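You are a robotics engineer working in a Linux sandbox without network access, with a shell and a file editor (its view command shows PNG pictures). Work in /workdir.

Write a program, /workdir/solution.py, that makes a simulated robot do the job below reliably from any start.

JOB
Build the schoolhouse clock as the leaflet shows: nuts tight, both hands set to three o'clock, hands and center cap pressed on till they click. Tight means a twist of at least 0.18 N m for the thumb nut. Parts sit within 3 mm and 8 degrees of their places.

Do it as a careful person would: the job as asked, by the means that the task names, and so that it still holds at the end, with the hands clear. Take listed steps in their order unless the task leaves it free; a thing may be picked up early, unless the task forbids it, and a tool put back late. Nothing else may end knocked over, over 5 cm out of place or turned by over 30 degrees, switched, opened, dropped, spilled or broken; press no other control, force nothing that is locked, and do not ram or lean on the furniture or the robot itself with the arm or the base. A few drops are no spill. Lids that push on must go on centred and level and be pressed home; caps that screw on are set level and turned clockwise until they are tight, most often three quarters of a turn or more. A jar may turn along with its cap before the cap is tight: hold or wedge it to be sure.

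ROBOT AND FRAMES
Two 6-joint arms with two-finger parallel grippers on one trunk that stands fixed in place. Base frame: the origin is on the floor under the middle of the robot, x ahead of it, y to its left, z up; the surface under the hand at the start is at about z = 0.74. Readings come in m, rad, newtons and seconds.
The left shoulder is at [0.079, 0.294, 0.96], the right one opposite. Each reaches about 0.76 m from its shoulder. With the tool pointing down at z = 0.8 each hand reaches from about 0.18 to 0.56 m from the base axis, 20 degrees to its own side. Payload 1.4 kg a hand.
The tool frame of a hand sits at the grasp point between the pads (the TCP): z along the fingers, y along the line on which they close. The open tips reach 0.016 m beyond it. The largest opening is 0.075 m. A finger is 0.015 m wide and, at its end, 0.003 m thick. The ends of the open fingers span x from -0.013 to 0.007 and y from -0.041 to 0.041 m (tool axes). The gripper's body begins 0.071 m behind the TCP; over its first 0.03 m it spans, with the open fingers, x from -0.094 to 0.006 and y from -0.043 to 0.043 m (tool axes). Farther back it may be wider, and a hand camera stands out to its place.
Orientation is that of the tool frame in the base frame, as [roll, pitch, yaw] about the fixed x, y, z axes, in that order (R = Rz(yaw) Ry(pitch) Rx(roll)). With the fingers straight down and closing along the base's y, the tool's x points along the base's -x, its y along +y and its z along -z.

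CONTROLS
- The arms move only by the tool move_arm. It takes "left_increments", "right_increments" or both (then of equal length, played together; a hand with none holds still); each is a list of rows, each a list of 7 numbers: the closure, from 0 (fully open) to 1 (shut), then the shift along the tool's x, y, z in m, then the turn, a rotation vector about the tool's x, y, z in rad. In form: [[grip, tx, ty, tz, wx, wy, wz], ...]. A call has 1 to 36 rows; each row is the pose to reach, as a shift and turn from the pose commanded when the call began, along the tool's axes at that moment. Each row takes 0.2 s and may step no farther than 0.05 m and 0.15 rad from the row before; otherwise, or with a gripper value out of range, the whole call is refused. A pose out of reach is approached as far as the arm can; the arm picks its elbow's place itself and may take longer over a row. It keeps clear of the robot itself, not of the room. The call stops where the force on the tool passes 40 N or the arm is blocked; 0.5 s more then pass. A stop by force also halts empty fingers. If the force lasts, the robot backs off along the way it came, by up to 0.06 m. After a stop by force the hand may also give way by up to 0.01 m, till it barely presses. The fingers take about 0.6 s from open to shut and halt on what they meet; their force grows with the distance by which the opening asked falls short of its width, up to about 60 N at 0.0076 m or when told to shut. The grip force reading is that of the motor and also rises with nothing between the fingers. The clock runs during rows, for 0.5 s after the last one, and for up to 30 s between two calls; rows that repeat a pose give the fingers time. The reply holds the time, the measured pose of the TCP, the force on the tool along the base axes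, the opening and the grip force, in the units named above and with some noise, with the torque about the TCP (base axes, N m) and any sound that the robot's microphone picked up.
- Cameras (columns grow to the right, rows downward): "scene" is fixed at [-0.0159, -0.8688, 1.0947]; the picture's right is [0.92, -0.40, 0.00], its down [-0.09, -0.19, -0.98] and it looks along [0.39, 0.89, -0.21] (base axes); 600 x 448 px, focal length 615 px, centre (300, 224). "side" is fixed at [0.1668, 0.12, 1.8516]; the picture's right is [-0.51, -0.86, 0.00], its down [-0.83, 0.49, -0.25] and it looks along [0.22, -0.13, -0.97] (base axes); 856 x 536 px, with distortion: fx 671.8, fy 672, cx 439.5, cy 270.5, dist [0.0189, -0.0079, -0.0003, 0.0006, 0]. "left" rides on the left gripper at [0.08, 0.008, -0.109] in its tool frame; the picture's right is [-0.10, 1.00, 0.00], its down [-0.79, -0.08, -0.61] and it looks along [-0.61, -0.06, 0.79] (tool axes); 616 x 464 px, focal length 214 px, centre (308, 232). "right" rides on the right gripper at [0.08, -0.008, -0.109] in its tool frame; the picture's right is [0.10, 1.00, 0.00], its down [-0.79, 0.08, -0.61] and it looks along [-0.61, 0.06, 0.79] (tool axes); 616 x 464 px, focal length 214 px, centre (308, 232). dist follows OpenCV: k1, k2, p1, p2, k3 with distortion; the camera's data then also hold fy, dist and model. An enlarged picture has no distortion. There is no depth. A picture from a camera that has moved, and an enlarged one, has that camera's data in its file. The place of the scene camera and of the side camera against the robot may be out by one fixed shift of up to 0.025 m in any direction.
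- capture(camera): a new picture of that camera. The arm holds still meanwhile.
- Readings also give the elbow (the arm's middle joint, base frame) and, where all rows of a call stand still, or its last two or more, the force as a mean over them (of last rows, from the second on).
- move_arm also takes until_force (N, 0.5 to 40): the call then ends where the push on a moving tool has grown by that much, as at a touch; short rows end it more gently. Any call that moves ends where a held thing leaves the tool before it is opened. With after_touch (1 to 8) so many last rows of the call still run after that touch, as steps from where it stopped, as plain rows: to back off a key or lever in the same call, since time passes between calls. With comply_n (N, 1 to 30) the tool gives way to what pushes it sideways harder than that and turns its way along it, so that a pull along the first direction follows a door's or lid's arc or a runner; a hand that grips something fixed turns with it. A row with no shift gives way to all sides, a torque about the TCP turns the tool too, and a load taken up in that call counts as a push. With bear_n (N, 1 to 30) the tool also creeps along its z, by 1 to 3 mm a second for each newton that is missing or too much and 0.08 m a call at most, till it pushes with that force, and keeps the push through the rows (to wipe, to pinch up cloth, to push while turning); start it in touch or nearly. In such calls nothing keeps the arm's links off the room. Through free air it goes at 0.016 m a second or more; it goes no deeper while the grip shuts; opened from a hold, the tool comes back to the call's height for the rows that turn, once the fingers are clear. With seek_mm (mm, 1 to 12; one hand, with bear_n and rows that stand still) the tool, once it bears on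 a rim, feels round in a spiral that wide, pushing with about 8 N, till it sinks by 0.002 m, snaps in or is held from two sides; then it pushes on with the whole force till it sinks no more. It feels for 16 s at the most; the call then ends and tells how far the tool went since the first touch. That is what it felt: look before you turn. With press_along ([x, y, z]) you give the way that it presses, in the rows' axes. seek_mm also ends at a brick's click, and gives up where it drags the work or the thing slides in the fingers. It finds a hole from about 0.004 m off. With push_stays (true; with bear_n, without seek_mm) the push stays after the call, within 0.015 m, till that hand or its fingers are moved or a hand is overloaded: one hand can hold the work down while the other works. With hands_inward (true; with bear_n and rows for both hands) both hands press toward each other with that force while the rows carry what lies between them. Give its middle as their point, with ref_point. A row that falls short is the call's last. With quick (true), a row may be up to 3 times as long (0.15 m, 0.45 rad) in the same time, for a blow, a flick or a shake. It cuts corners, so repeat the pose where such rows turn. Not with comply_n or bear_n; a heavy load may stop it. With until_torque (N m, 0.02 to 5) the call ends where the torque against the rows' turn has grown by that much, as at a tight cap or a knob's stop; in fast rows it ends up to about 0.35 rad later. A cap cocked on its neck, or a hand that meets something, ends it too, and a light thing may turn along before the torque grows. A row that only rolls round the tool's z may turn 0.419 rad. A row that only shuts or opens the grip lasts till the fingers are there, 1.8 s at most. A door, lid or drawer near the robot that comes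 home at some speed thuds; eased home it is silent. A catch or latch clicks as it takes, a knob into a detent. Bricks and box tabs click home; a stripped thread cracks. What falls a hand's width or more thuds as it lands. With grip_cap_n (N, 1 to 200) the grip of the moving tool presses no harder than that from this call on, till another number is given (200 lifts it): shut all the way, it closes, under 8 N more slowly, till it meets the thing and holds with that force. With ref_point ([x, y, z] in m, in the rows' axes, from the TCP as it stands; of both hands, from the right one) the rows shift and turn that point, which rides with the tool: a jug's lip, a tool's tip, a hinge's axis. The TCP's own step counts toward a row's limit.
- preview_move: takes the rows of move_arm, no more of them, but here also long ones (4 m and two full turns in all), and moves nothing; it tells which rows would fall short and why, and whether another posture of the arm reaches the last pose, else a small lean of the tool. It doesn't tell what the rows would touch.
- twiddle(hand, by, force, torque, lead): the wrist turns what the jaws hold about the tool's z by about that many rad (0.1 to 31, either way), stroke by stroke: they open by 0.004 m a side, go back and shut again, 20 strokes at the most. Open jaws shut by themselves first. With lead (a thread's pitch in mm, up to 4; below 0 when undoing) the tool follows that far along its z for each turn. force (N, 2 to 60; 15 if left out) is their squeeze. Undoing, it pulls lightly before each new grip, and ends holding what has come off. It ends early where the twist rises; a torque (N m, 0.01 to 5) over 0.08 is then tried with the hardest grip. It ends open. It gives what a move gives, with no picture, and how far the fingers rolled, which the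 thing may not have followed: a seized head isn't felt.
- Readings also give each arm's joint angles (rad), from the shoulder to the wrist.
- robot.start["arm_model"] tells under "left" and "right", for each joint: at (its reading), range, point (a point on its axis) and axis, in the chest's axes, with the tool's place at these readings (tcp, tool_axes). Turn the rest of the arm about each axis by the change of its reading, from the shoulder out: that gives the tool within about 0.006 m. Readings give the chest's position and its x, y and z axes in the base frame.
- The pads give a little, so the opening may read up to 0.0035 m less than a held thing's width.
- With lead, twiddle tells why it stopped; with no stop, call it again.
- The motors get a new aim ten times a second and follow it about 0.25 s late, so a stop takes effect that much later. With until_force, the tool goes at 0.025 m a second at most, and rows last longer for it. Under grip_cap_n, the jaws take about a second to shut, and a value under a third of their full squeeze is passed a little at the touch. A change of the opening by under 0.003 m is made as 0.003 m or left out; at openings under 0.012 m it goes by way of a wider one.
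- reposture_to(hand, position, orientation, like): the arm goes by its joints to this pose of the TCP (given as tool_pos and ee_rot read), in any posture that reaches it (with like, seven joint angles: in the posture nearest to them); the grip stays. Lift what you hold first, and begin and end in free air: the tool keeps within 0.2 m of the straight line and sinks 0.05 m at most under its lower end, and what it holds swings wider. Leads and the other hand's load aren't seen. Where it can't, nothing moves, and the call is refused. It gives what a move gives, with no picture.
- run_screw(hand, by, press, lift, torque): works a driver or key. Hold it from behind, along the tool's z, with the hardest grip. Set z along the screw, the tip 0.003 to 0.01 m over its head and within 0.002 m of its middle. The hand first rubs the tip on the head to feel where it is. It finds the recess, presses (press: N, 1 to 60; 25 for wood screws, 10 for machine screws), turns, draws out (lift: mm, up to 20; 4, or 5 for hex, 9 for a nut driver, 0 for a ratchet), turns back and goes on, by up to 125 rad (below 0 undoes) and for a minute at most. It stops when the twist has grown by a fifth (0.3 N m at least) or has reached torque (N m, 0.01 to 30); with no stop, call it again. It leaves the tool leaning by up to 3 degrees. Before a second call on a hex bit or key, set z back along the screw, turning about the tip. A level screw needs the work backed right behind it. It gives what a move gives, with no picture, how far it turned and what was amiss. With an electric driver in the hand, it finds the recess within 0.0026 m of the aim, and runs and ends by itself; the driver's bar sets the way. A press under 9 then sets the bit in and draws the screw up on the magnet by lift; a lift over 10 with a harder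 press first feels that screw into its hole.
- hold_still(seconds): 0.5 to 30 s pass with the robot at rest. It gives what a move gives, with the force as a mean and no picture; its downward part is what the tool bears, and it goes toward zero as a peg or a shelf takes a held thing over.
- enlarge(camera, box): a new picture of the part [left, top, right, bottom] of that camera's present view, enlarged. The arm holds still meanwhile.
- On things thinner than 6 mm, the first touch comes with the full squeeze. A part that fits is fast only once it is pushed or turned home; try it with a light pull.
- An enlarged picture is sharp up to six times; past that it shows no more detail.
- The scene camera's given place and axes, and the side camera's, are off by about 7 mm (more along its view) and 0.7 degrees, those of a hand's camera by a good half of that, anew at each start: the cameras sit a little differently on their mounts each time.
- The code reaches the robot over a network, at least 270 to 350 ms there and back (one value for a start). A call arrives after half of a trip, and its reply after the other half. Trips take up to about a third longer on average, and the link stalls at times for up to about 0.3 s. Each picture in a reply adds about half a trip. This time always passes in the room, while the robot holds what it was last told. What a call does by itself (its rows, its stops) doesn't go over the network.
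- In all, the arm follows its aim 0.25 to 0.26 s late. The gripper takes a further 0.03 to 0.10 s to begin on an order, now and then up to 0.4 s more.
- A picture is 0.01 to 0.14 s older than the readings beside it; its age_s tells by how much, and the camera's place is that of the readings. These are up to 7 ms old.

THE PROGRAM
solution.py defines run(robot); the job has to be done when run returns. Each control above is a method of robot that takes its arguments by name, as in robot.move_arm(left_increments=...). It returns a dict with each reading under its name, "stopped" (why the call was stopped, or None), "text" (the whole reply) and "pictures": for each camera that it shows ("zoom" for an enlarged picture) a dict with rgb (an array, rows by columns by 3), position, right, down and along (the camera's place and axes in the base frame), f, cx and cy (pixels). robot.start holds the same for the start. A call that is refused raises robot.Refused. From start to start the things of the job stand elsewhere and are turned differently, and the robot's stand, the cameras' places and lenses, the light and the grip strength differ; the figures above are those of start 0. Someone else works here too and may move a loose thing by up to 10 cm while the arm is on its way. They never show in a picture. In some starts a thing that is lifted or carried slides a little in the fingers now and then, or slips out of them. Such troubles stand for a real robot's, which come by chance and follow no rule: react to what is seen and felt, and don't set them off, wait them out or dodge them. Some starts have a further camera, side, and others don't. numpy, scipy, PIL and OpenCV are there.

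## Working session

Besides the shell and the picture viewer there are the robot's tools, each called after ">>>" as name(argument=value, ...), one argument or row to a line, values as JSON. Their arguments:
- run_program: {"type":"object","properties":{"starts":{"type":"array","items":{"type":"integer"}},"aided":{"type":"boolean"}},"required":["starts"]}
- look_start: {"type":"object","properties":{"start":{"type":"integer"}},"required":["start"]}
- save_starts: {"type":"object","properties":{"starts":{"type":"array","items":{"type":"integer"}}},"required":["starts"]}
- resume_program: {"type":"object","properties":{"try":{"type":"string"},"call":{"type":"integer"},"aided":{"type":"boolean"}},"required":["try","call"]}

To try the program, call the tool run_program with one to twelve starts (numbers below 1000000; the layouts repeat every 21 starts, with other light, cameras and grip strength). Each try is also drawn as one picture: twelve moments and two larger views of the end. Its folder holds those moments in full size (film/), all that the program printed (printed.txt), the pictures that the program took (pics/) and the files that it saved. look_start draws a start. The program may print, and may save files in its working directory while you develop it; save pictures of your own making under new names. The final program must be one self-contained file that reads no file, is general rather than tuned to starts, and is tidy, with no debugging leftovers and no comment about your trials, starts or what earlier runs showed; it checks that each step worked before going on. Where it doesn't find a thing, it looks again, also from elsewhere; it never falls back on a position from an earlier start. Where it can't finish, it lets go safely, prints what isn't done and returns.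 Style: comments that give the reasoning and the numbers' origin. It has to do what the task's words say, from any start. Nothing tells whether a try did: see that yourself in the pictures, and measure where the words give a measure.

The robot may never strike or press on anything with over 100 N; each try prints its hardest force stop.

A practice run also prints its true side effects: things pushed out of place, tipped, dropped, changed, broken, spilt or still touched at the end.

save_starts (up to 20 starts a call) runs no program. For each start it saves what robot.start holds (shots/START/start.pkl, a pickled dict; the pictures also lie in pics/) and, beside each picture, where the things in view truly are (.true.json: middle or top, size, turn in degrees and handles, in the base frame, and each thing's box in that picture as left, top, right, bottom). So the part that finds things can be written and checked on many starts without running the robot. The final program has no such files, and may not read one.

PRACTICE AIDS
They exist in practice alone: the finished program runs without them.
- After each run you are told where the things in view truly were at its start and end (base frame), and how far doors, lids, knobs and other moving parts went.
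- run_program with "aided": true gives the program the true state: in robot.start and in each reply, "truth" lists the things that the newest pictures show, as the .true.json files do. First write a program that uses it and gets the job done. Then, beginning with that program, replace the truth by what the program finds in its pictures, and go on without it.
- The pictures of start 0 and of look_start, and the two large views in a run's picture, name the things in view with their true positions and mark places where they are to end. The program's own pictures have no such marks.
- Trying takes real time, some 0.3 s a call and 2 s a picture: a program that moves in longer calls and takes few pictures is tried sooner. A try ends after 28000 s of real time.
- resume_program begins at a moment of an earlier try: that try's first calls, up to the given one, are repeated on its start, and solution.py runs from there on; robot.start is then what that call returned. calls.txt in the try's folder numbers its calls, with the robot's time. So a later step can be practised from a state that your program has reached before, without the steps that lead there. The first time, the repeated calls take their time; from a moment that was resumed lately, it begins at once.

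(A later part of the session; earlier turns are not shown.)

View /workdir/tmp/sides0.png

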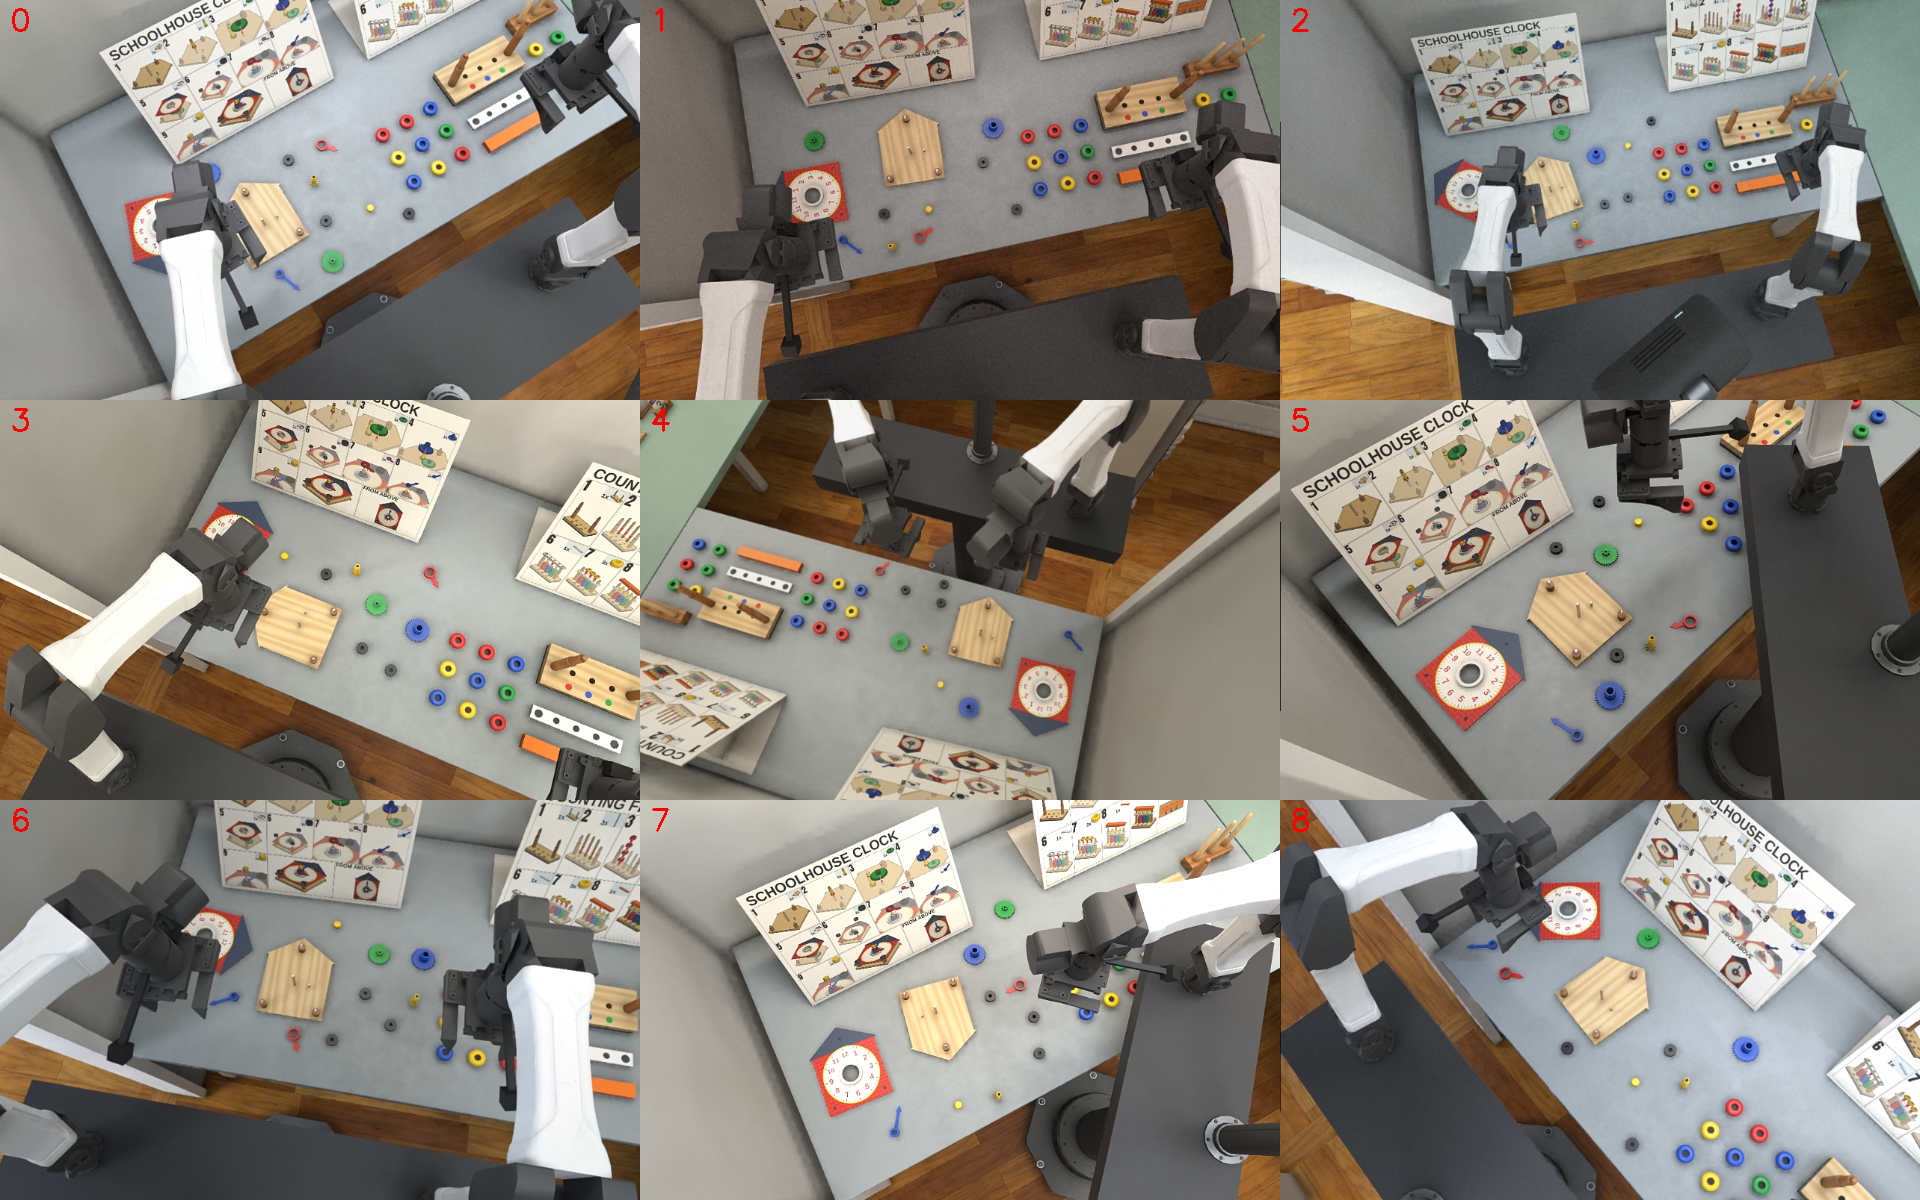

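View /workdir/tmp/sides9.png

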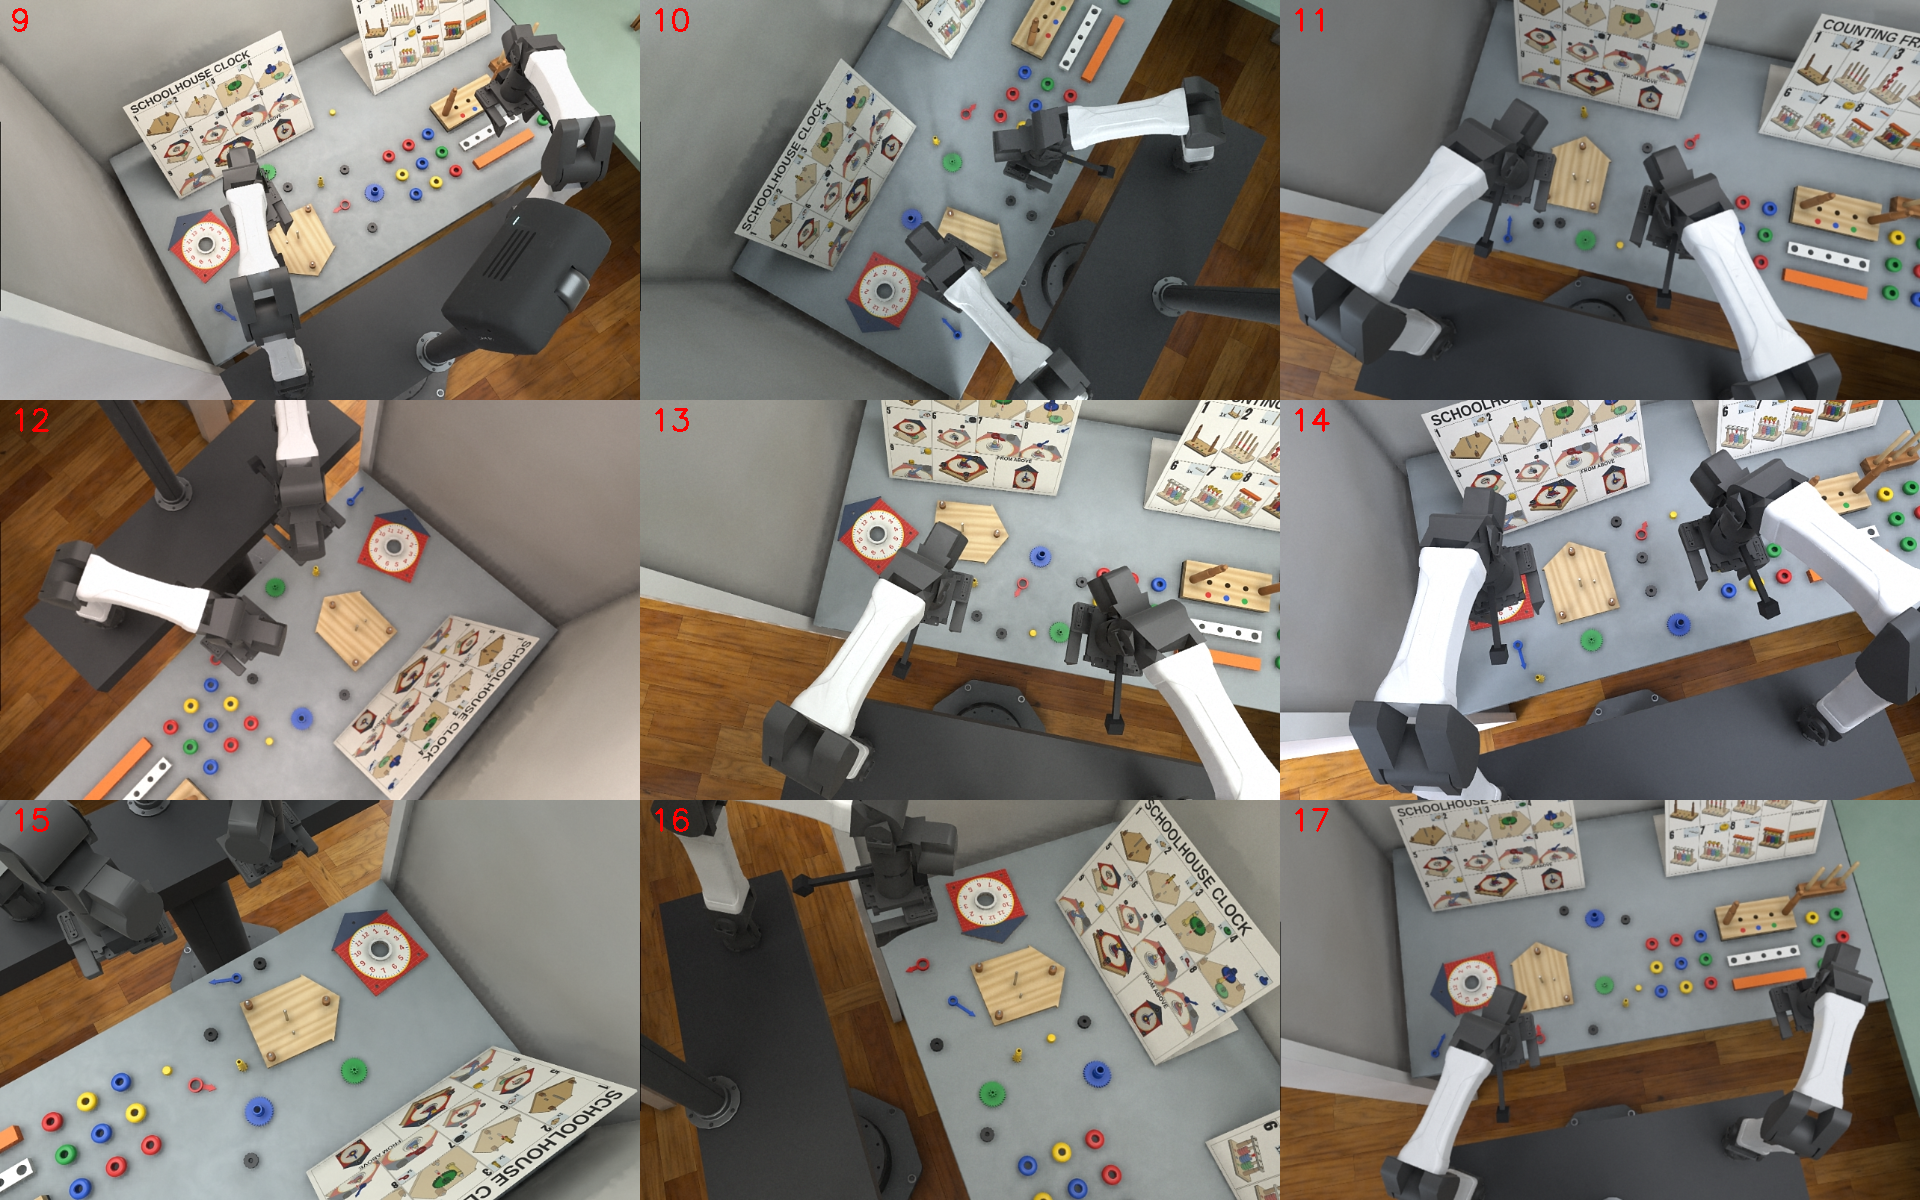

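```bash
cd /workdir; cat > solution.py <<'E'
import numpy as np, time
def run(robot):
    print(dir(robot))
    for box in ([100,30,450,330],[100,100,240,220],[200,60,340,180],[280,20,420,140],[130,180,270,300],[220,150,360,270],[300,100,440,220],[120,230,260,350]):
        r=robot.enlarge(camera='side',box=box)
        p=r['pictures']['zoom']
        print({k:(v if k!='rgb' else v.shape) for k,v in p.items()})
    print(r['text'])
    r=robot.capture(camera='left')
    print(r['text'], list(r['pictures']))
    r=robot.move_arm(left_increments=[[0,0,0,0.01,0,0,0]])
    print(r['text'], list(r['pictures']), list(r))
E
```

```text
(no output)
```

>>> run_program(
  starts=[5],
  aided=true,
)

```text
start 5: the program ran to its end; ended at 5 s after 10 calls; force stops 0; side effects: none; picture: runs/003_start5/film.png
truly, at the start (base frame, m): clock back middle [0.496, -0.114, 0.77], turned -135.0 degrees; minute gear middle [0.345, -0.042, 0.763], turned 151.0 degrees; double gear middle [0.435, -0.241, 0.747], turned 24.0 degrees; hour gear middle [0.418, 0.053, 0.755], turned 48.0 degrees; clock dial middle [0.658, 0.007, 0.746], turned 137.0 degrees; thumb nut middle [0.453, -0.372, 0.745], turned 106.0 degrees; thumb nut middle [0.407, -0.023, 0.745], turned 130.0 degrees; thumb nut middle [0.536, -0.253, 0.745], turned -157.0 degrees; short hour hand middle [0.283, -0.091, 0.744], turned 15.0 degrees; long minute hand middle [0.493, 0.113, 0.744], turned -122.0 degrees; center cap middle [0.37, -0.32, 0.745], turned 28.0 degrees; yellow bead middle [0.223, -0.316, 0.748], turned -135.0 degrees; red bead middle [0.269, -0.363, 0.748], turned -135.0 degrees; blue bead middle [0.176, -0.269, 0.748], turned -135.0 degrees; blue bead middle [0.176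, -0.363, 0.748], turned -135.0 degrees; red bead middle [0.223, -0.409, 0.748], turned -135.0 degrees
truly, at the end (base frame, m): clock back middle [0.496, -0.114, 0.77], turned -135.0 degrees; minute gear middle [0.345, -0.042, 0.763], turned 151.0 degrees; double gear middle [0.435, -0.241, 0.747], turned 24.0 degrees; hour gear middle [0.418, 0.053, 0.755], turned 48.0 degrees; clock dial middle [0.658, 0.007, 0.746], turned 137.0 degrees; thumb nut middle [0.453, -0.372, 0.745], turned 106.0 degrees; thumb nut middle [0.407, -0.023, 0.745], turned 130.0 degrees; thumb nut middle [0.536, -0.253, 0.745], turned -157.0 degrees; short hour hand middle [0.283, -0.091, 0.744], turned 15.0 degrees; long minute hand middle [0.493, 0.113, 0.744], turned -122.0 degrees; center cap middle [0.37, -0.32, 0.745], turned 28.0 degrees; yellow bead middle [0.223, -0.316, 0.748], turned -135.0 degrees; red bead middle [0.269, -0.363, 0.748], turned -135.0 degrees; blue bead middle [0.176, -0.269, 0.748], turned -135.0 degrees; blue bead middle [0.176, -0.363, 0.748], turned -135.0 degrees; red bead middle [0.223, -0.409, 0.748], turned -135.0 degrees
.9994, -0.036 ,  0.    ]), 'down': array([-0.0321,  0.8925, -0.45  ]), 'along': array([ 0.0162, -0.4497, -0.893 ]), 'f': 3251.3, 'cx': 829.3, 'cy': 1121.4, 'age_s': 0.027, 'rgb': (537, 856, 3)}
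{'position': array([0.405 , 0.3405, 1.7011]), 'right': array([-0.9994, -0.036 ,  0.    ]), 'down': array([-0.0321,  0.8925, -0.45  ]), 'along': array([ 0.0162, -0.4497, -0.893 ]), 'f': 3242.4, 'cx': 1498.4, 'cy': 404.7, 'age_s': 0.042, 'rgb': (537, 856, 3)}
{'position': array([0.405 , 0.3405, 1.7011]), 'right': array([-0.9994, -0.036 ,  0.    ]), 'down': array([-0.0321,  0.8925, -0.45  ]), 'along': array([ 0.0162, -0.4497, -0.893 ]), 'f': 3240.2, 'cx': 1096.2, 'cy': 538.7, 'age_s': 0.024, 'rgb': (537, 856, 3)}
{'position': array([0.405 , 0.3405, 1.7011]), 'right': array([-0.9994, -0.036 ,  0.    ]), 'down': array([-0.0321,  0.8925, -0.45  ]), 'along': array([ 0.0162, -0.4497, -0.893 ]), 'f': 3242.4, 'cx': 738.9, 'cy': 762.2, 'age_s': 0.025, 'rgb': (537, 856, 3)}
{'position': array([0.405 , 0.3405, 1.7011]), 'right': array([-0.9994, -0.036 ,  0.    ]), 'down': array([-0.0321,  0.8925, -0.45  ]), 'along': array([ 0.0162, -0.4497, -0.893 ]), 'f': 3242.4, 'cx': 1542.9, 'cy': 181.1, 'age_s': 0.05, 'rgb': (537, 856, 3)}
4.48 times; it has an f, cx and cy of its own
taken ['left']
time_s: 5.2
left_tool_pos: [0.2983, 0.402, 0.9724]
left_ee_rot: [3.133, -0.002, -3.138]
left_ft_force: [2.1, 0.4, 1.2]
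left_wrist_torque: [0.0, 0.03, 0.02]
left_gripper_width: 0.0749
left_grip_force: 0.1
left_joint angles: [-0.342, 0.106, 0.0, 1.745, 1.29, 1.58, -0.339]
left_elbow: [0.1049, 0.316, 1.2229]
right_tool_pos: [0.3154, -0.239, 0.9569]
right_ee_rot: [3.133, 0.011, 3.138]
right_ft_force: [-0.2, -0.1, -0.1]
right_wrist_torque: [0.01, -0.02, 0.03]
right_gripper_width: 0.0749
right_grip_force: 0.0
right_joint angles: [0.197, 0.12, 0.0, 1.789, 1.222, 1.564, 0.199]
right_elbow: [0.1111, -0.29, 1.222]
left joints allow a turn about the tool's z of: [1.745, -2.443]
chest position: [-0.0, 0.0001, 0.9599]
chest axes: [[1.0, 0.0, 0.0], [0.0, 1.0, 0.0], [0.0, 0.0, 1.0]] [] ['stopped', 'text', 'time_s', 'left_tool_pos', 'left_ee_rot', 'left_ft_force', 'left_wrist_torque', 'left_gripper_width', 'left_grip_force', 'left_joint angles', 'left_elbow', 'right_tool_pos', 'right_ee_rot', 'right_ft_force', 'right_wrist_torque', 'right_gripper_width', 'right_grip_force', 'right_joint angles', 'right_elbow', "left joints allow a turn about the tool's z of", 'chest position', 'chest axes', 'truth', 'pictures']
```

```bash
cd /workdir; ls -R runs/003_start5 | head -70; head -c 1500 runs/003_start5/printed.txt; cat runs/003_start5/calls.txt
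```

```text
runs/003_start5:
calls.txt
film
film.png
pics
printed.txt
solution.py

runs/003_start5/film:
00_0s.png
01_0s.png
02_0s.png
03_5s.png
04_5s.png
05_5s.png
06_5s.png
07_5s.png
08_5s.png
09_5s.png
10_5s.png
11_5s.png

runs/003_start5/pics:
000_left.json
000_left.png
000_right.json
000_right.png
000_scene.json
000_scene.png
000_side.json
000_side.png
001_zoom.json
001_zoom.png
002_zoom.json
002_zoom.png
003_zoom.json
003_zoom.png
004_zoom.json
004_zoom.png
005_zoom.json
005_zoom.png
006_zoom.json
006_zoom.png
007_zoom.json
007_zoom.png
008_zoom.json
008_zoom.png
009_left.json
009_left.png
['Refused', '__class__', '__copy__', '__deepcopy__', '__delattr__', '__dict__', '__dir__', '__doc__', '__eq__', '__firstlineno__', '__format__', '__ge__', '__getattr__', '__getattribute__', '__getstate__', '__gt__', '__hash__', '__init__', '__init_subclass__', '__le__', '__lt__', '__module__', '__ne__', '__new__', '__reduce__', '__reduce_ex__', '__repr__', '__setattr__', '__sizeof__', '__static_attributes__', '__str__', '__subclasshook__', '__weakref__', '_answer', '_n', 'start']
{'position': array([0.405 , 0.3405, 1.7011]), 'right': array([-0.9994, -0.036 ,  0.    ]), 'down': array([-0.0321,  0.8925, -0.45  ]), 'along': array([ 0.0162, -0.4497, -0.893 ]), 'f': 1298.2, 'cx': 721.8, 'cy': 429.9, 'age_s': 0.049, 'rgb': (537, 856, 3)}
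{'position': array([0.405 , 0.3405, 1.7011]), 'right': array([-0.9994, -0.036 ,  0.    ]), 'down': array([-0.0321,  0.8925, -0.45  ]), 'along': array([ 0.0162, -0.4497, -0.893 ]), 'f': 3242.4, 'cx': 1631.5, 'cy': 761.5, 'age_s': 0.031, 'rgb': (537, 856, 3)}
{'position': array([0.405 , 0.3405, 1.7011]), 'right': array([-0.9994, -0.036 ,  0.    ]), 'down': array([-0.0321,  0.8925, -0.45  ]), 'along': array([ 0.0162, -0.4497, -0.893 ]), 'f': 3246.8, 'cx': 1186.7, 'cy': 941.4, 'age_s': 0.045, 'rgb': (537, 856, 3)}
{'position': array([0.405 , 0.3405, 1.7011]), 'right': array([-0.9994, -0.036 ,  0.    ]), 'down': array([-0.0321,  0.8925, -0.45  ]), 'along': array([ 0.0162, -0.4497, -0.893 ]), 'f': 3251.3, 'cx': 829.3, 'cy': 1121.4, 'age_s': 0.027, 'rgb':1 0.2 s enlarge
2 0.7 s enlarge
3 1.2 s enlarge
4 1.6 s enlarge
5 2.1 s enlarge
6 2.6 s enlarge
7 3.1 s enlarge
8 3.6 s enlarge
9 4.1 s capture
10 5.2 s move_arm
```

View /workdir/runs/003_start5/film.png

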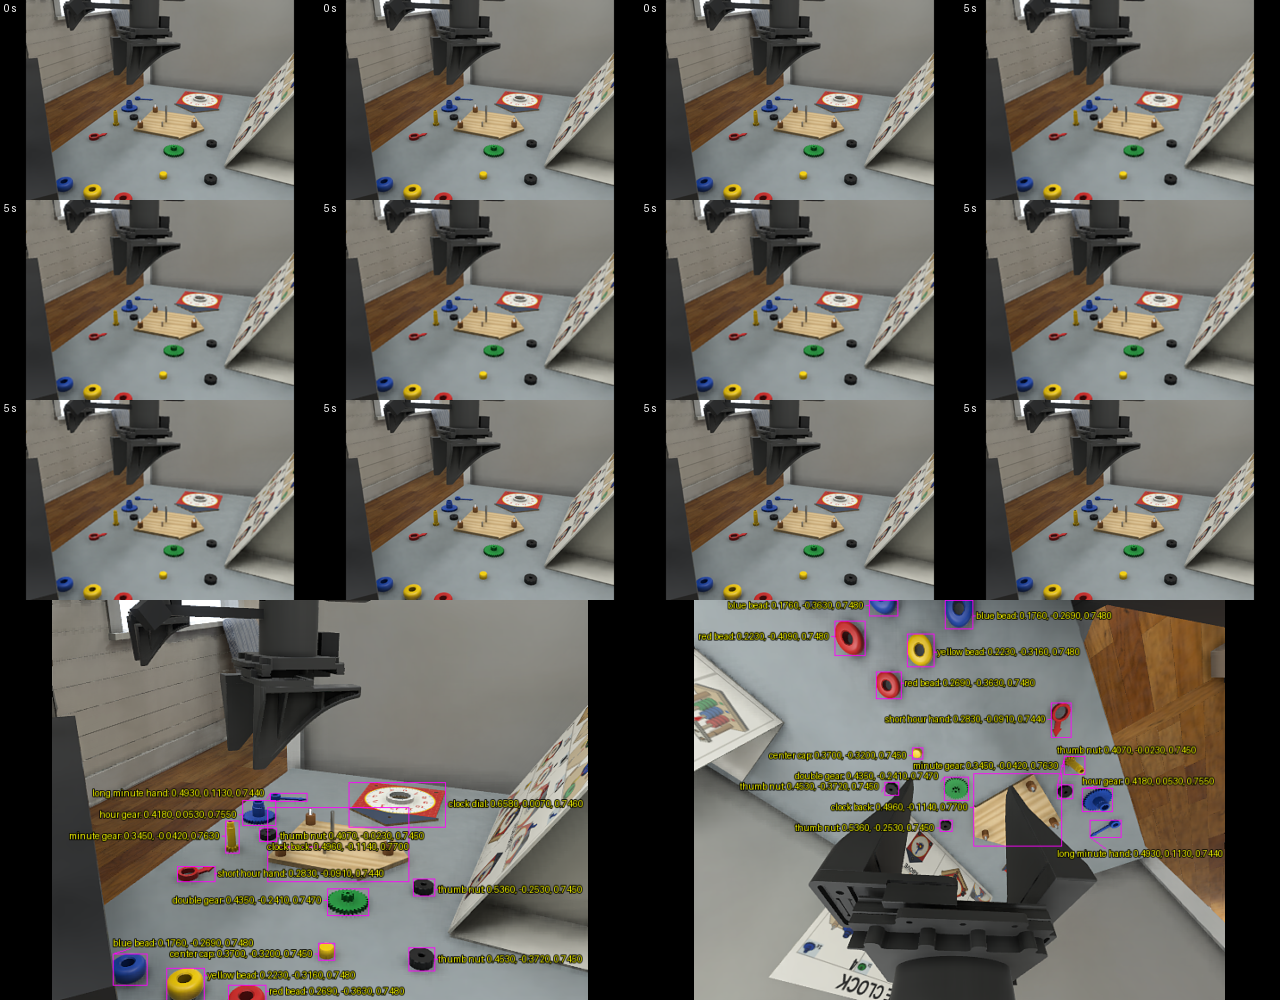

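View /workdir/runs/003_start5/pics/001_zoom.png

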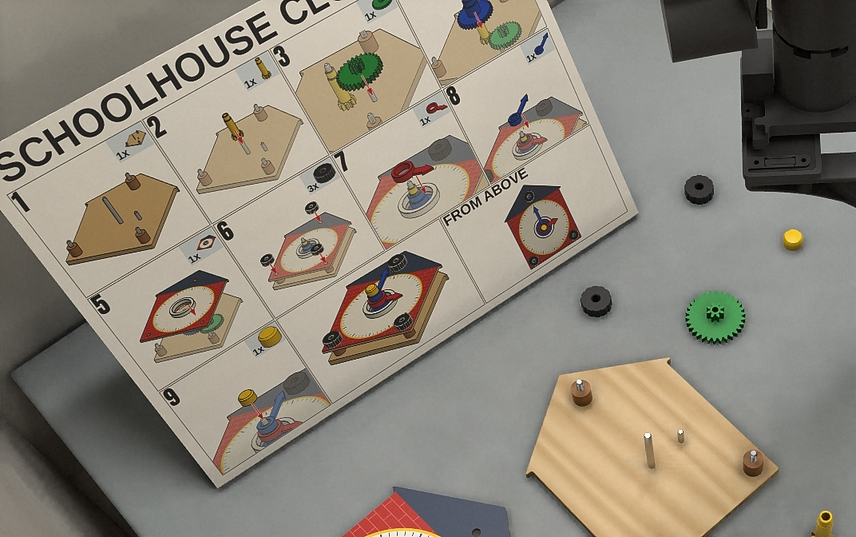

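```bash
cd /workdir; python3 - <<'E'
import cv2,numpy as np
ims=[cv2.imread(f'runs/003_start5/pics/00{i}_zoom.png') for i in (2,3,4,5,6,7)]
cv2.imwrite('tmp/a.png',np.vstack([np.hstack(ims[i:i+2]) for i in (0,2,4)]))
E
```

```text
(no output)
```

View /workdir/tmp/a.png

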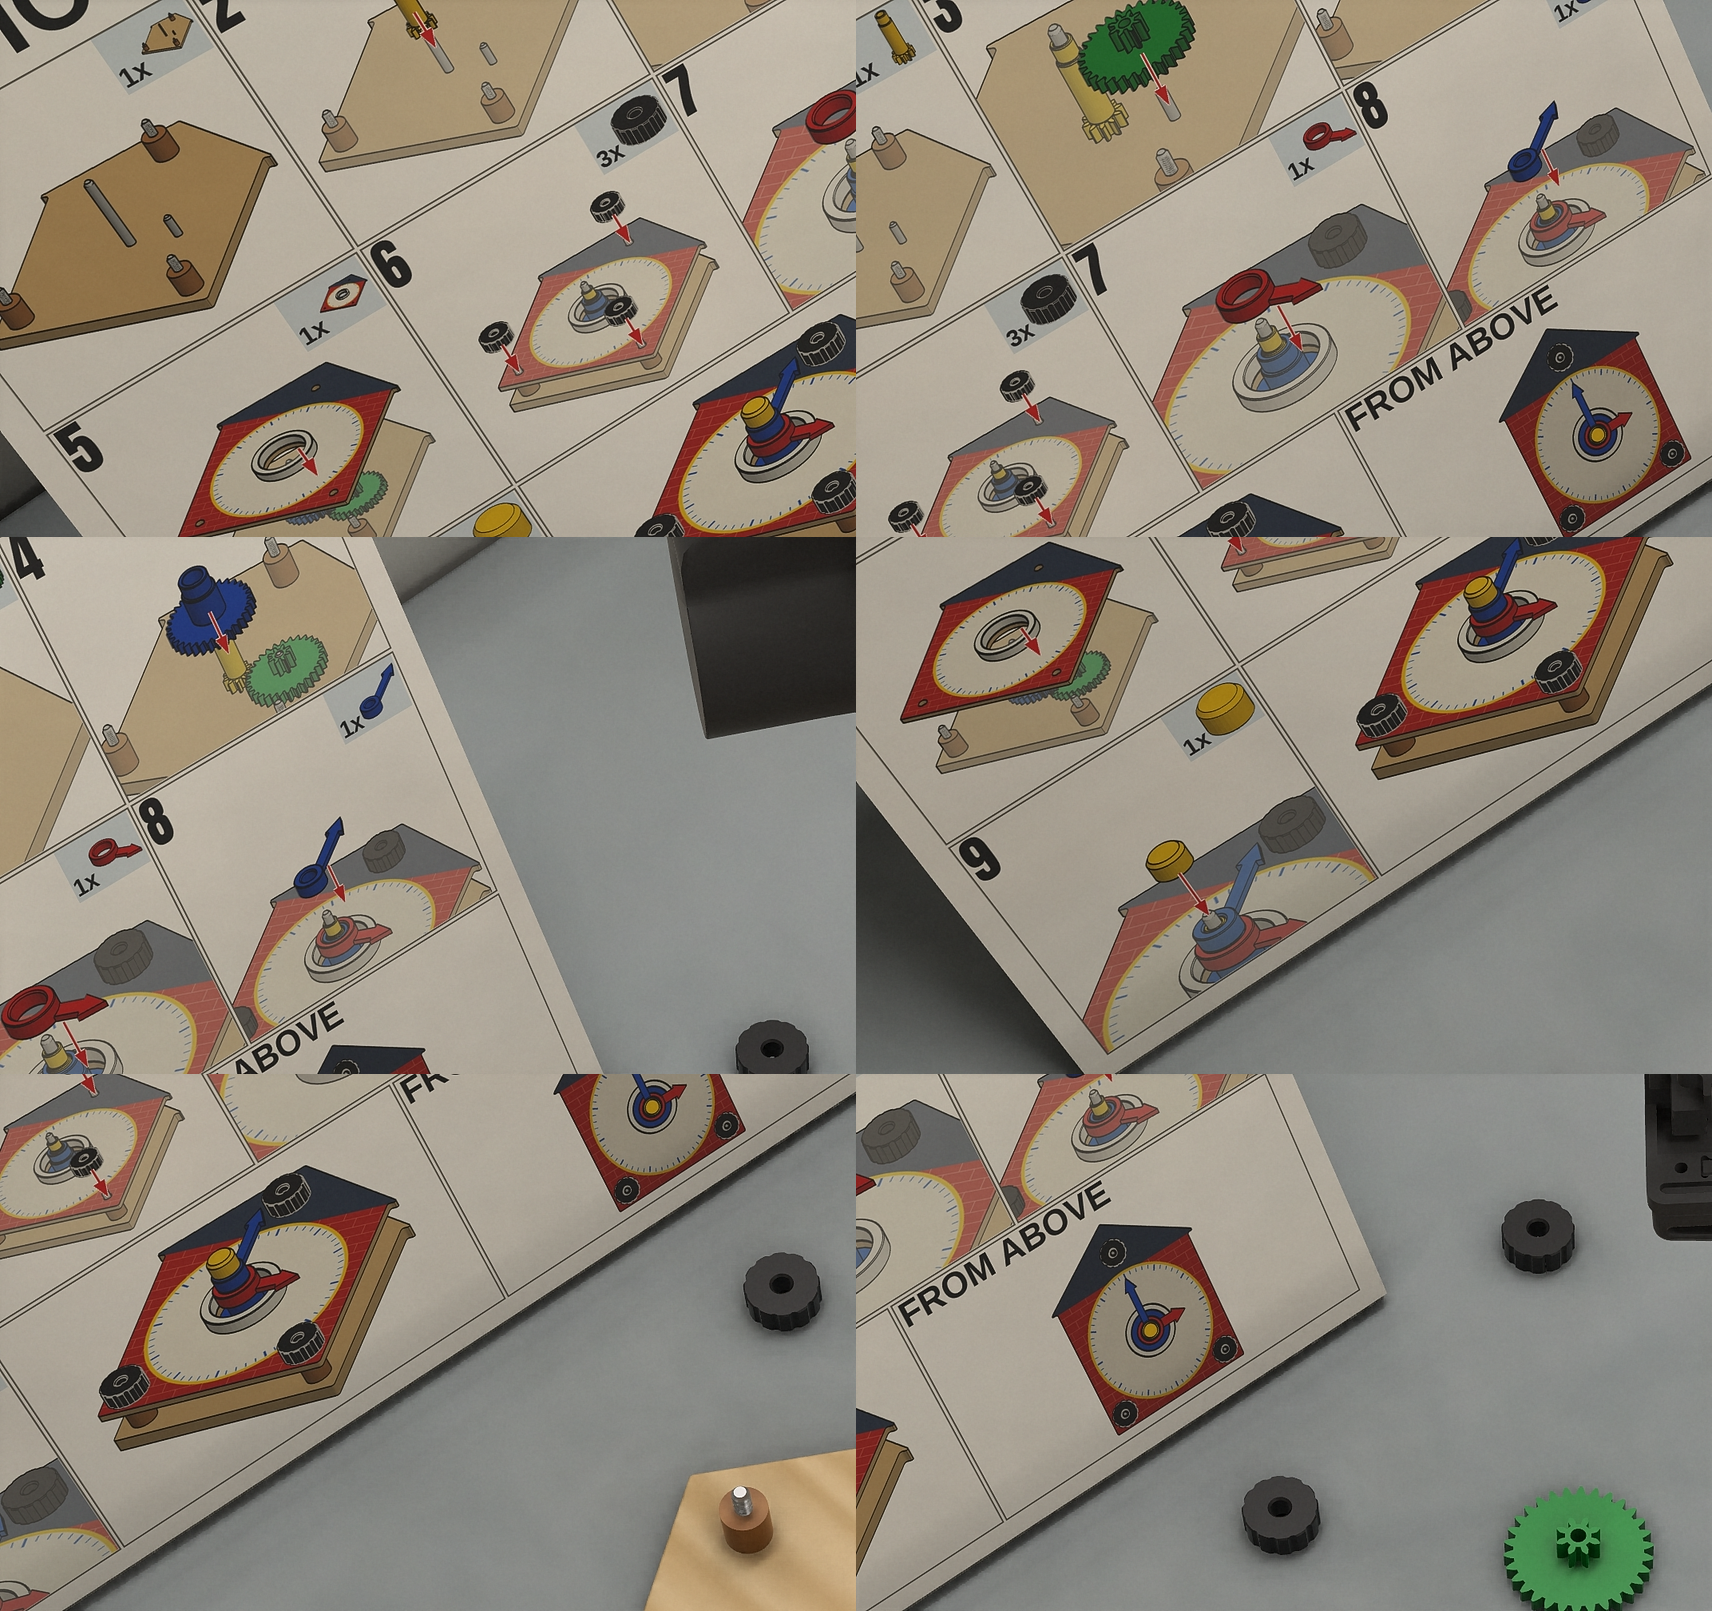

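```bash
cd /workdir; cat > dev/kin0.py <<'E'
import numpy as np, pickle, json
from scipy.spatial.transform import Rotation as Ro
def fk(m,q):
    R=np.eye(3); t=np.zeros(3)
    for a,p,qi,q0 in zip(m['axis'],m['point'],q,m['at']):
        a=np.array(a,float)
        if not a.any(): continue
        Ri=Ro.from_rotvec(a/np.linalg.norm(a)*(qi-q0)).as_matrix(); p=np.array(p)
        t=R@(p-Ri@p)+t; R=R@Ri
    return R@np.array(m['tcp'])+t, R@np.array(m['tool_axes']).T
def truth(s):
    th={}
    for c in ['side','scene','left','right']:
        t=json.load(open(f'/workdir/shots/{s}/pics/000_{c}.true.json'))
        for x in t['things']: th[(x['name'],tuple(x['centre']))]=x
    return list(th.values())
E
python3 - <<'E'
import sys; sys.path.insert(0,'dev')
from kin0 import *
np.set_printoptions(precision=4,suppress=True,linewidth=150)
for s in (0,5,12):
  st=pickle.load(open(f'shots/{s}/start.pkl','rb'))
  for h in ('left','right'):
    m=st['arm_model'][h]
    # zero pose
    R=np.eye(3); t=np.zeros(3); q=[0,0,0,np.pi/2,np.pi/2,np.pi/2,0]
    print(s,h)
    for a,p,qi,q0 in zip(m['axis'],m['point'],q,m['at']):
        a=np.array(a,float)
        if not a.any(): continue
        p=np.array(p)
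        if s==0: print('  ',R@p+t,R@a)
        Ri=Ro.from_rotvec(a/np.linalg.norm(a)*(qi-q0)).as_matrix()
        t=R@(p-Ri@p)+t; R=R@Ri
    p,Rt=fk(m,q); print(p,Rt.ravel())
for s in range(21):
    o=[]
    for x in truth(s):
        if 'bead' in x['name'] or 'bar' in x['name'] or 'beam' in x['name']: continue
        c=np.array(x['centre'][:2]); dl=np.linalg.norm(c-[.06,.3]); dr=np.linalg.norm(c-[.06,-.3])
        n=x['name'].split(); n=(n[0][0]+n[-1][:2]) 
        o.append(f"{n} {'L' if dl<dr else 'R'}{min(dl,dr)*100:.0f}/{max(dl,dr)*100:.0f}")
    print(s,' '.join(o))
E
```

```text
0 left
   [ 0.06    0.3    -0.0409] [ 0.  0. -1.]
   [0.08 0.3  0.  ] [-0.0001  1.      0.    ]
   [0.08  0.3   0.264] [-0.0001  1.      0.    ]
   [0.325 0.3   0.324] [-0.0001  1.     -0.    ]
   [0.3645 0.3    0.25  ] [ 1.      0.0001 -0.    ]
   [0.325  0.3    0.2147] [0. 0. 1.]
[0.281  0.3    0.0837] [-1.     -0.0001 -0.     -0.0001  1.     -0.      0.     -0.     -1.    ]
0 right
   [ 0.06   -0.3    -0.0409] [0. 0. 1.]
   [ 0.08 -0.3   0.  ] [-0.0001  1.      0.    ]
   [ 0.08  -0.3    0.264] [-0.0001  1.     -0.    ]
   [ 0.325  -0.2999  0.324 ] [-0.0001  1.     -0.    ]
   [ 0.3645 -0.3     0.25  ] [-1.     -0.0001 -0.0001]
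   [ 0.325  -0.3     0.2147] [ 0. -0. -1.]
[ 0.281  -0.3     0.0836] [-1.     -0.0001  0.     -0.0001  1.     -0.     -0.0001 -0.     -1.    ]
5 left
[0.281  0.3    0.0838] [-1. -0.  0.  0.  1. -0.  0. -0. -1.]
5 right
[ 0.281  -0.3001  0.0837] [-1.     -0.     -0.0001  0.      1.     -0.      0.0001 -0.     -1.    ]
12 left
[0.2811 0.3    0.0837] [-1.     -0.0001  0.0001  0.      1.      0.0001 -0.      0.0001 -1.    ]
12 right
[ 0.281  -0.3     0.0837] [-1.      0.     -0.0001  0.      1.      0.      0.0001 -0.     -1.    ]
0 cba L45/59 mge R50/53 dge L36/41 hge L57/73 cdi L48/79 tnu R28/53 tnu R45/45 tnu L58/58 sha R52/62 lha L30/51 cca R36/50
1 cba L58/64 mge L33/54 dge L59/83 hge R55/69 cdi L45/78 tnu R35/55 tnu R49/60 tnu L40/59 sha L38/49 lha L32/63 cca L44/51
2 cba L48/64 mge L38/52 dge L64/72 hge L59/60 cdi L51/85 tnu R45/52 tnu R61/75 tnu L47/48 sha L35/48 lha L32/68 cca R57/65
3 cba L42/58 mge L61/65 dge R57/59 hge R51/64 cdi L53/83 tnu L55/66 tnu R48/51 tnu R42/55 sha R63/74 lha L32/72 cca L53/73
4 cba L40/57 mge L55/56 dge R52/59 hge L59/73 cdi L50/81 tnu R38/51 tnu R40/41 tnu L44/45 sha R29/55 lha L34/76 cca L58/66
5 cba R47/60 mge R38/45 dge R38/66 hge L43/50 cdi L67/67 tnu R40/78 tnu R44/47 tnu R48/73 sha R31/45 lha L47/60 cca R31/69
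6 cba L51/53 mge R41/68 dge R53/68 hge R51/75 cdi L48/71 tnu R44/60 tnu R36/48 tnu R36/61 sha R41/41 lha L37/58 cca R62/66
7 cba R55/63 mge L42/47 dge R45/82 hge R47/73 cdi L70/76 tnu R33/54 tnu R35/46 tnu R43/62 sha R37/62 lha L54/69 cca L46/56
8 cba L45/59 mge R44/58 dge L58/73 hge R56/70 cdi L46/80 tnu R29/50 tnu R49/55 tnu L34/48 sha L28/66 lha L29/75 cca R41/48
9 cba L35/51 mge R50/52 dge L56/65 hge R36/53 cdi L44/77 tnu R47/57 tnu L51/58 tnu R33/44 sha R43/46 lha L25/71 cca R60/74
10 cba L39/53 mge R59/67 dge R55/60 hge L54/66 cdi L48/79 tnu R37/41 tnu R41/46 tnu R35/49 sha R53/71 lha L29/67 cca R25/55
11 cba L45/60 mge L59/72 dge L35/45 hge R50/62 cdi L40/73 tnu L33/52 tnu R59/61 tnu L30/56 sha R59/71 lha L25/61 cca R39/41
12 cba L46/54 mge L32/48 dge L35/37 hge R48/67 cdi L34/70 tnu R36/47 tnu R55/63 tnu R34/58 sha R24/55 lha L19/66 cca R45/72
13 cba L55/71 mge L44/60 dge R40/51 hge R58/59 cdi L51/87 tnu L39/46 tnu R49/62 tnu L38/53 sha L50/53 lha L30/71 cca R42/45
14 cba L49/55 mge L25/54 dge L36/46 hge R31/51 cdi L46/71 tnu R40/53 tnu R48/59 tnu R59/65 sha R53/65 lha L29/59 cca R53/72
15 cba L50/53 mge R49/61 dge L62/67 hge R56/69 cdi L37/65 tnu R40/56 tnu R62/77 tnu L40/43 sha R45/66 lha R37/45 cca R39/66
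16 cba L54/62 mge R47/56 dge R39/55 hge R57/71 cdi L49/76 tnu R33/58 tnu R62/67 tnu L41/42 sha L32/57 lha L43/51 cca R55/61
17 cba L55/63 mge R43/57 dge R50/58 hge R67/74 cdi L51/78 tnu R43/47 tnu R63/77 tnu L74/74 sha L39/54 lha L37/76 cca R45/62
18 cba L55/57 mge R66/85 dge R53/72 hge R46/63 cdi L49/72 tnu R44/72 tnu R32/64 tnu L43/49 sha L66/68 lha R41/43 cca L38/53
19 cba L52/65 mge R53/60 dge R64/72 hge R66/83 cdi L53/83 tnu L32/55 tnu L43/44 tnu R42/52 sha R48/54 lha L35/68 cca L36/50
20 cba L42/57 mge L27/48 dge R56/79 hge R37/40 cdi L44/77 tnu R50/54 tnu R29/47 tnu L25/54 sha R40/56 lha L26/70 cca R58/58
```

```bash
cd /workdir; cat > solution.py <<'E'
import numpy as np, time, os, pickle
def proj(p,X):
    d=np.array(X)-p['position']; z=d@p['along']
    return np.array([p['cx']+p['f']*(d@p['right'])/z, p['cy']+p['f']*(d@p['down'])/z])
def run(robot):
    print(os.getcwd(), os.path.exists('/workdir/dev/kin0.py'))
    print(robot.start['truth'][:2] if isinstance(robot.start['truth'],list) else robot.start['truth'])
    T=robot.start['truth']
    T=T if isinstance(T,list) else T['things']
    for cam in ('scene','side'):
        p=robot.start['pictures'][cam]
        H,W=p['rgb'].shape[:2]
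        for t in T:
            if any(k in t['name'] for k in ('bead','bar','beam')): continue
            u=proj(p,t['centre'])
            k=6 if t['size'][0]<.1 else 3
            w,h=W/k/2,H/k/2
            u=np.clip(u,[w,h],[W-w,H-h])
            t0=time.time()
            r=robot.enlarge(camera=cam,box=[int(u[0]-w),int(u[1]-h),int(u[0]+w),int(u[1]+h)])
            print(cam,t['name'],t['centre'],t['yaw'],time.time()-t0,r['text'][:60])
E
```

```text
(no output)
```

>>> run_program(
  starts=[5],
  aided=true,
)

```text
start 5: the program ran to its end; ended at 11 s after 22 calls; force stops 0; side effects: none; picture: runs/004_start5/film.png
truly, at the start (base frame, m): clock back middle [0.496, -0.114, 0.77], turned -135.0 degrees; minute gear middle [0.345, -0.042, 0.763], turned 151.0 degrees; double gear middle [0.435, -0.241, 0.747], turned 24.0 degrees; hour gear middle [0.418, 0.053, 0.755], turned 48.0 degrees; clock dial middle [0.658, 0.007, 0.746], turned 137.0 degrees; thumb nut middle [0.453, -0.372, 0.745], turned 106.0 degrees; thumb nut middle [0.407, -0.023, 0.745], turned 130.0 degrees; thumb nut middle [0.536, -0.253, 0.745], turned -157.0 degrees; short hour hand middle [0.283, -0.091, 0.744], turned 15.0 degrees; long minute hand middle [0.493, 0.113, 0.744], turned -122.0 degrees; center cap middle [0.37, -0.32, 0.745], turned 28.0 degrees; yellow bead middle [0.223, -0.316, 0.748], turned -135.0 degrees; red bead middle [0.269, -0.363, 0.748], turned -135.0 degrees; blue bead middle [0.176, -0.269, 0.748], turned -135.0 degrees; blue bead middle [0.176, -0.363, 0.748], turned -135.0 degrees; red bead middle [0.223, -0.409, 0.748], turned -135.0 degrees
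truly, at the end (base frame, m): clock back middle [0.496, -0.114, 0.77], turned -135.0 degrees; minute gear middle [0.345, -0.042, 0.763], turned 151.0 degrees; double gear middle [0.435, -0.241, 0.747], turned 24.0 degrees; hour gear middle [0.418, 0.053, 0.755], turned 48.0 degrees; clock dial middle [0.658, 0.007, 0.746], turned 137.0 degrees; thumb nut middle [0.453, -0.372, 0.745], turned 106.0 degrees; thumb nut middle [0.407, -0.023, 0.745], turned 130.0 degrees; thumb nut middle [0.536, -0.253, 0.745], turned -157.0 degrees; short hour hand middle [0.283, -0.091, 0.744], turned 15.0 degrees; long minute hand middle [0.493, 0.113, 0.744], turned -122.0 degrees; center cap middle [0.37, -0.32, 0.745], turned 28.0 degrees; yellow bead middle [0.223, -0.316, 0.748], turned -135.0 degrees; red bead middle [0.269, -0.363, 0.748], turned -135.0 degrees; blue bead middle [0.176, -0.269, 0.748], turned -135.0 degrees; blue bead middle [0.176, -0.363, 0.748], turned -135.0 degrees; red bead middle [0.223, -0.409, 0.748], turned -135.0 degrees
, 0.046], 'yaw': 151.0, 'tilt': 0, 'foot_top_z': [0.74, 0.786]}]
scene clock back [0.496, -0.114, 0.77] -135.0 0.5823519229888916 3.00 times; it has an f, cx and cy of its own
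scene minute gear [0.345, -0.042, 0.763] 151.0 0.5476398468017578 5.97 times; it has an f, cx and cy of its own
scene double gear [0.435, -0.241, 0.747] 24.0 0.47120046615600586 5.97 times; it has an f, cx and cy of its own
scene hour gear [0.418, 0.053, 0.755] 48.0 0.5224254131317139 6.00 times; it has an f, cx and cy of its own
scene clock dial [0.658, 0.007, 0.746] 137.0 0.4739208221435547 2.99 times; it has an f, cx and cy of its own
scene thumb nut [0.453, -0.372, 0.745] 106.0 0.470686674118042 5.97 times; it has an f, cx and cy of its own
scene thumb nut [0.407, -0.023, 0.745] 130.0 0.5278990268707275 5.97 times; it has an f, cx and cy of its own
scene thumb nut [0.536, -0.253, 0.745] -157.0 0.48577070236206055 5.97 times; it has an f, cx and cy of its own
scene short hour hand [0.283, -0.091, 0.744] 15.0 0.4776906967163086 5.97 times; it has an f, cx and cy of its own
scene long minute hand [0.493, 0.113, 0.744] -122.0 0.526627779006958 5.97 times; it has an f, cx and cy of its own
scene center cap [0.37, -0.32, 0.745] 28.0 0.45029330253601074 6.00 times; it has an f, cx and cy of its own
side clock back [0.496, -0.114, 0.77] -135.0 0.7713503837585449 3.00 times; it has an f, cx and cy of its own
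side minute gear [0.345, -0.042, 0.763] 151.0 0.7128200531005859 6.03 times; it has an f, cx and cy of its own
side double gear [0.435, -0.241, 0.747] 24.0 0.700568437576294 5.97 times; it has an f, cx and cy of its own
side hour gear [0.418, 0.053, 0.755] 48.0 0.6836056709289551 6.03 times; it has an f, cx and cy of its own
side clock dial [0.658, 0.007, 0.746] 137.0 0.7021477222442627 3.00 times; it has an f, cx and cy of its own
side thumb nut [0.453, -0.372, 0.745] 106.0 0.7096452713012695 5.99 times; it has an f, cx and cy of its own
side thumb nut [0.407, -0.023, 0.745] 130.0 0.7211074829101562 6.03 times; it has an f, cx and cy of its own
side thumb nut [0.536, -0.253, 0.745] -157.0 0.6839962005615234 5.96 times; it has an f, cx and cy of its own
side short hour hand [0.283, -0.091, 0.744] 15.0 0.6849639415740967 6.03 times; it has an f, cx and cy of its own
side long minute hand [0.493, 0.113, 0.744] -122.0 0.7130537033081055 5.98 times; it has an f, cx and cy of its own
side center cap [0.37, -0.32, 0.745] 28.0 0.7083220481872559 6.03 times; it has an f, cx and cy of its own
```

```bash
cd /workdir; head -c 600 runs/004_start5/printed.txt; cat > dev/mont.py <<'E'
import cv2,numpy as np,sys
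def mont(files,out,cols=3,w=600,crop=None,labels=True):
    ims=[]
    for f in files:
        im=cv2.imread(f) if isinstance(f,str) else f
        if crop: 
            H,W=im.shape[:2]; im=im[int(H*crop[1]):int(H*crop[3]),int(W*crop[0]):int(W*crop[2])]
        im=cv2.resize(im,(w,int(im.shape[0]*w/im.shape[1])),interpolation=cv2.INTER_AREA if im.shape[1]>w else cv2.INTER_CUBIC)
        if labels and isinstance(f,str): cv2.putText(im,f.split('/')[-1][:-4],(4,14),0,.45,(255,0,255),1)
        ims.append(im)
    h=max(i.shape[0] for i in ims)
    ims=[np.pad(i,((0,h-i.shape[0]),(0,0),(0,0))) for i in ims]
    while len(ims)%cols: ims.append(np.zeros_like(ims[0]))
    cv2.imwrite(out,np.vstack([np.hstack(ims[i:i+cols]) for i in range(0,len(ims),cols)]))
if __name__=='__main__':
    mont(sys.argv[4:],sys.argv[1],int(sys.argv[2]),int(sys.argv[3]))
E
P=runs/004_start5/pics; python3 dev/mont.py tmp/a.png 3 600 $P/00{1,2,3,4,5,6,9}_zoom.png $P/01{0,1}_zoom.png
```

```text
/workdir/runs/004_start5 True
[{'name': 'clock back', 'centre': [0.496, -0.114, 0.77], 'size': [0.16, 0.186, 0.061], 'yaw': -135.0, 'tilt': 0, 'foot_top_z': [0.74, 0.801]}, {'name': 'minute gear', 'centre': [0.345, -0.042, 0.763], 'size': [0.019, 0.018, 0.046], 'yaw': 151.0, 'tilt': 0, 'foot_top_z': [0.74, 0.786]}]
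scene clock back [0.496, -0.114, 0.77] -135.0 0.5823519229888916 3.00 times; it has an f, cx and cy of its own
scene minute gear [0.345, -0.042, 0.763] 151.0 0.5476398468017578 5.97 times; it has an f, cx and cy of its own
scene double gear [0.435, -0.241, 0.747] 24.0 0.471200466156
```

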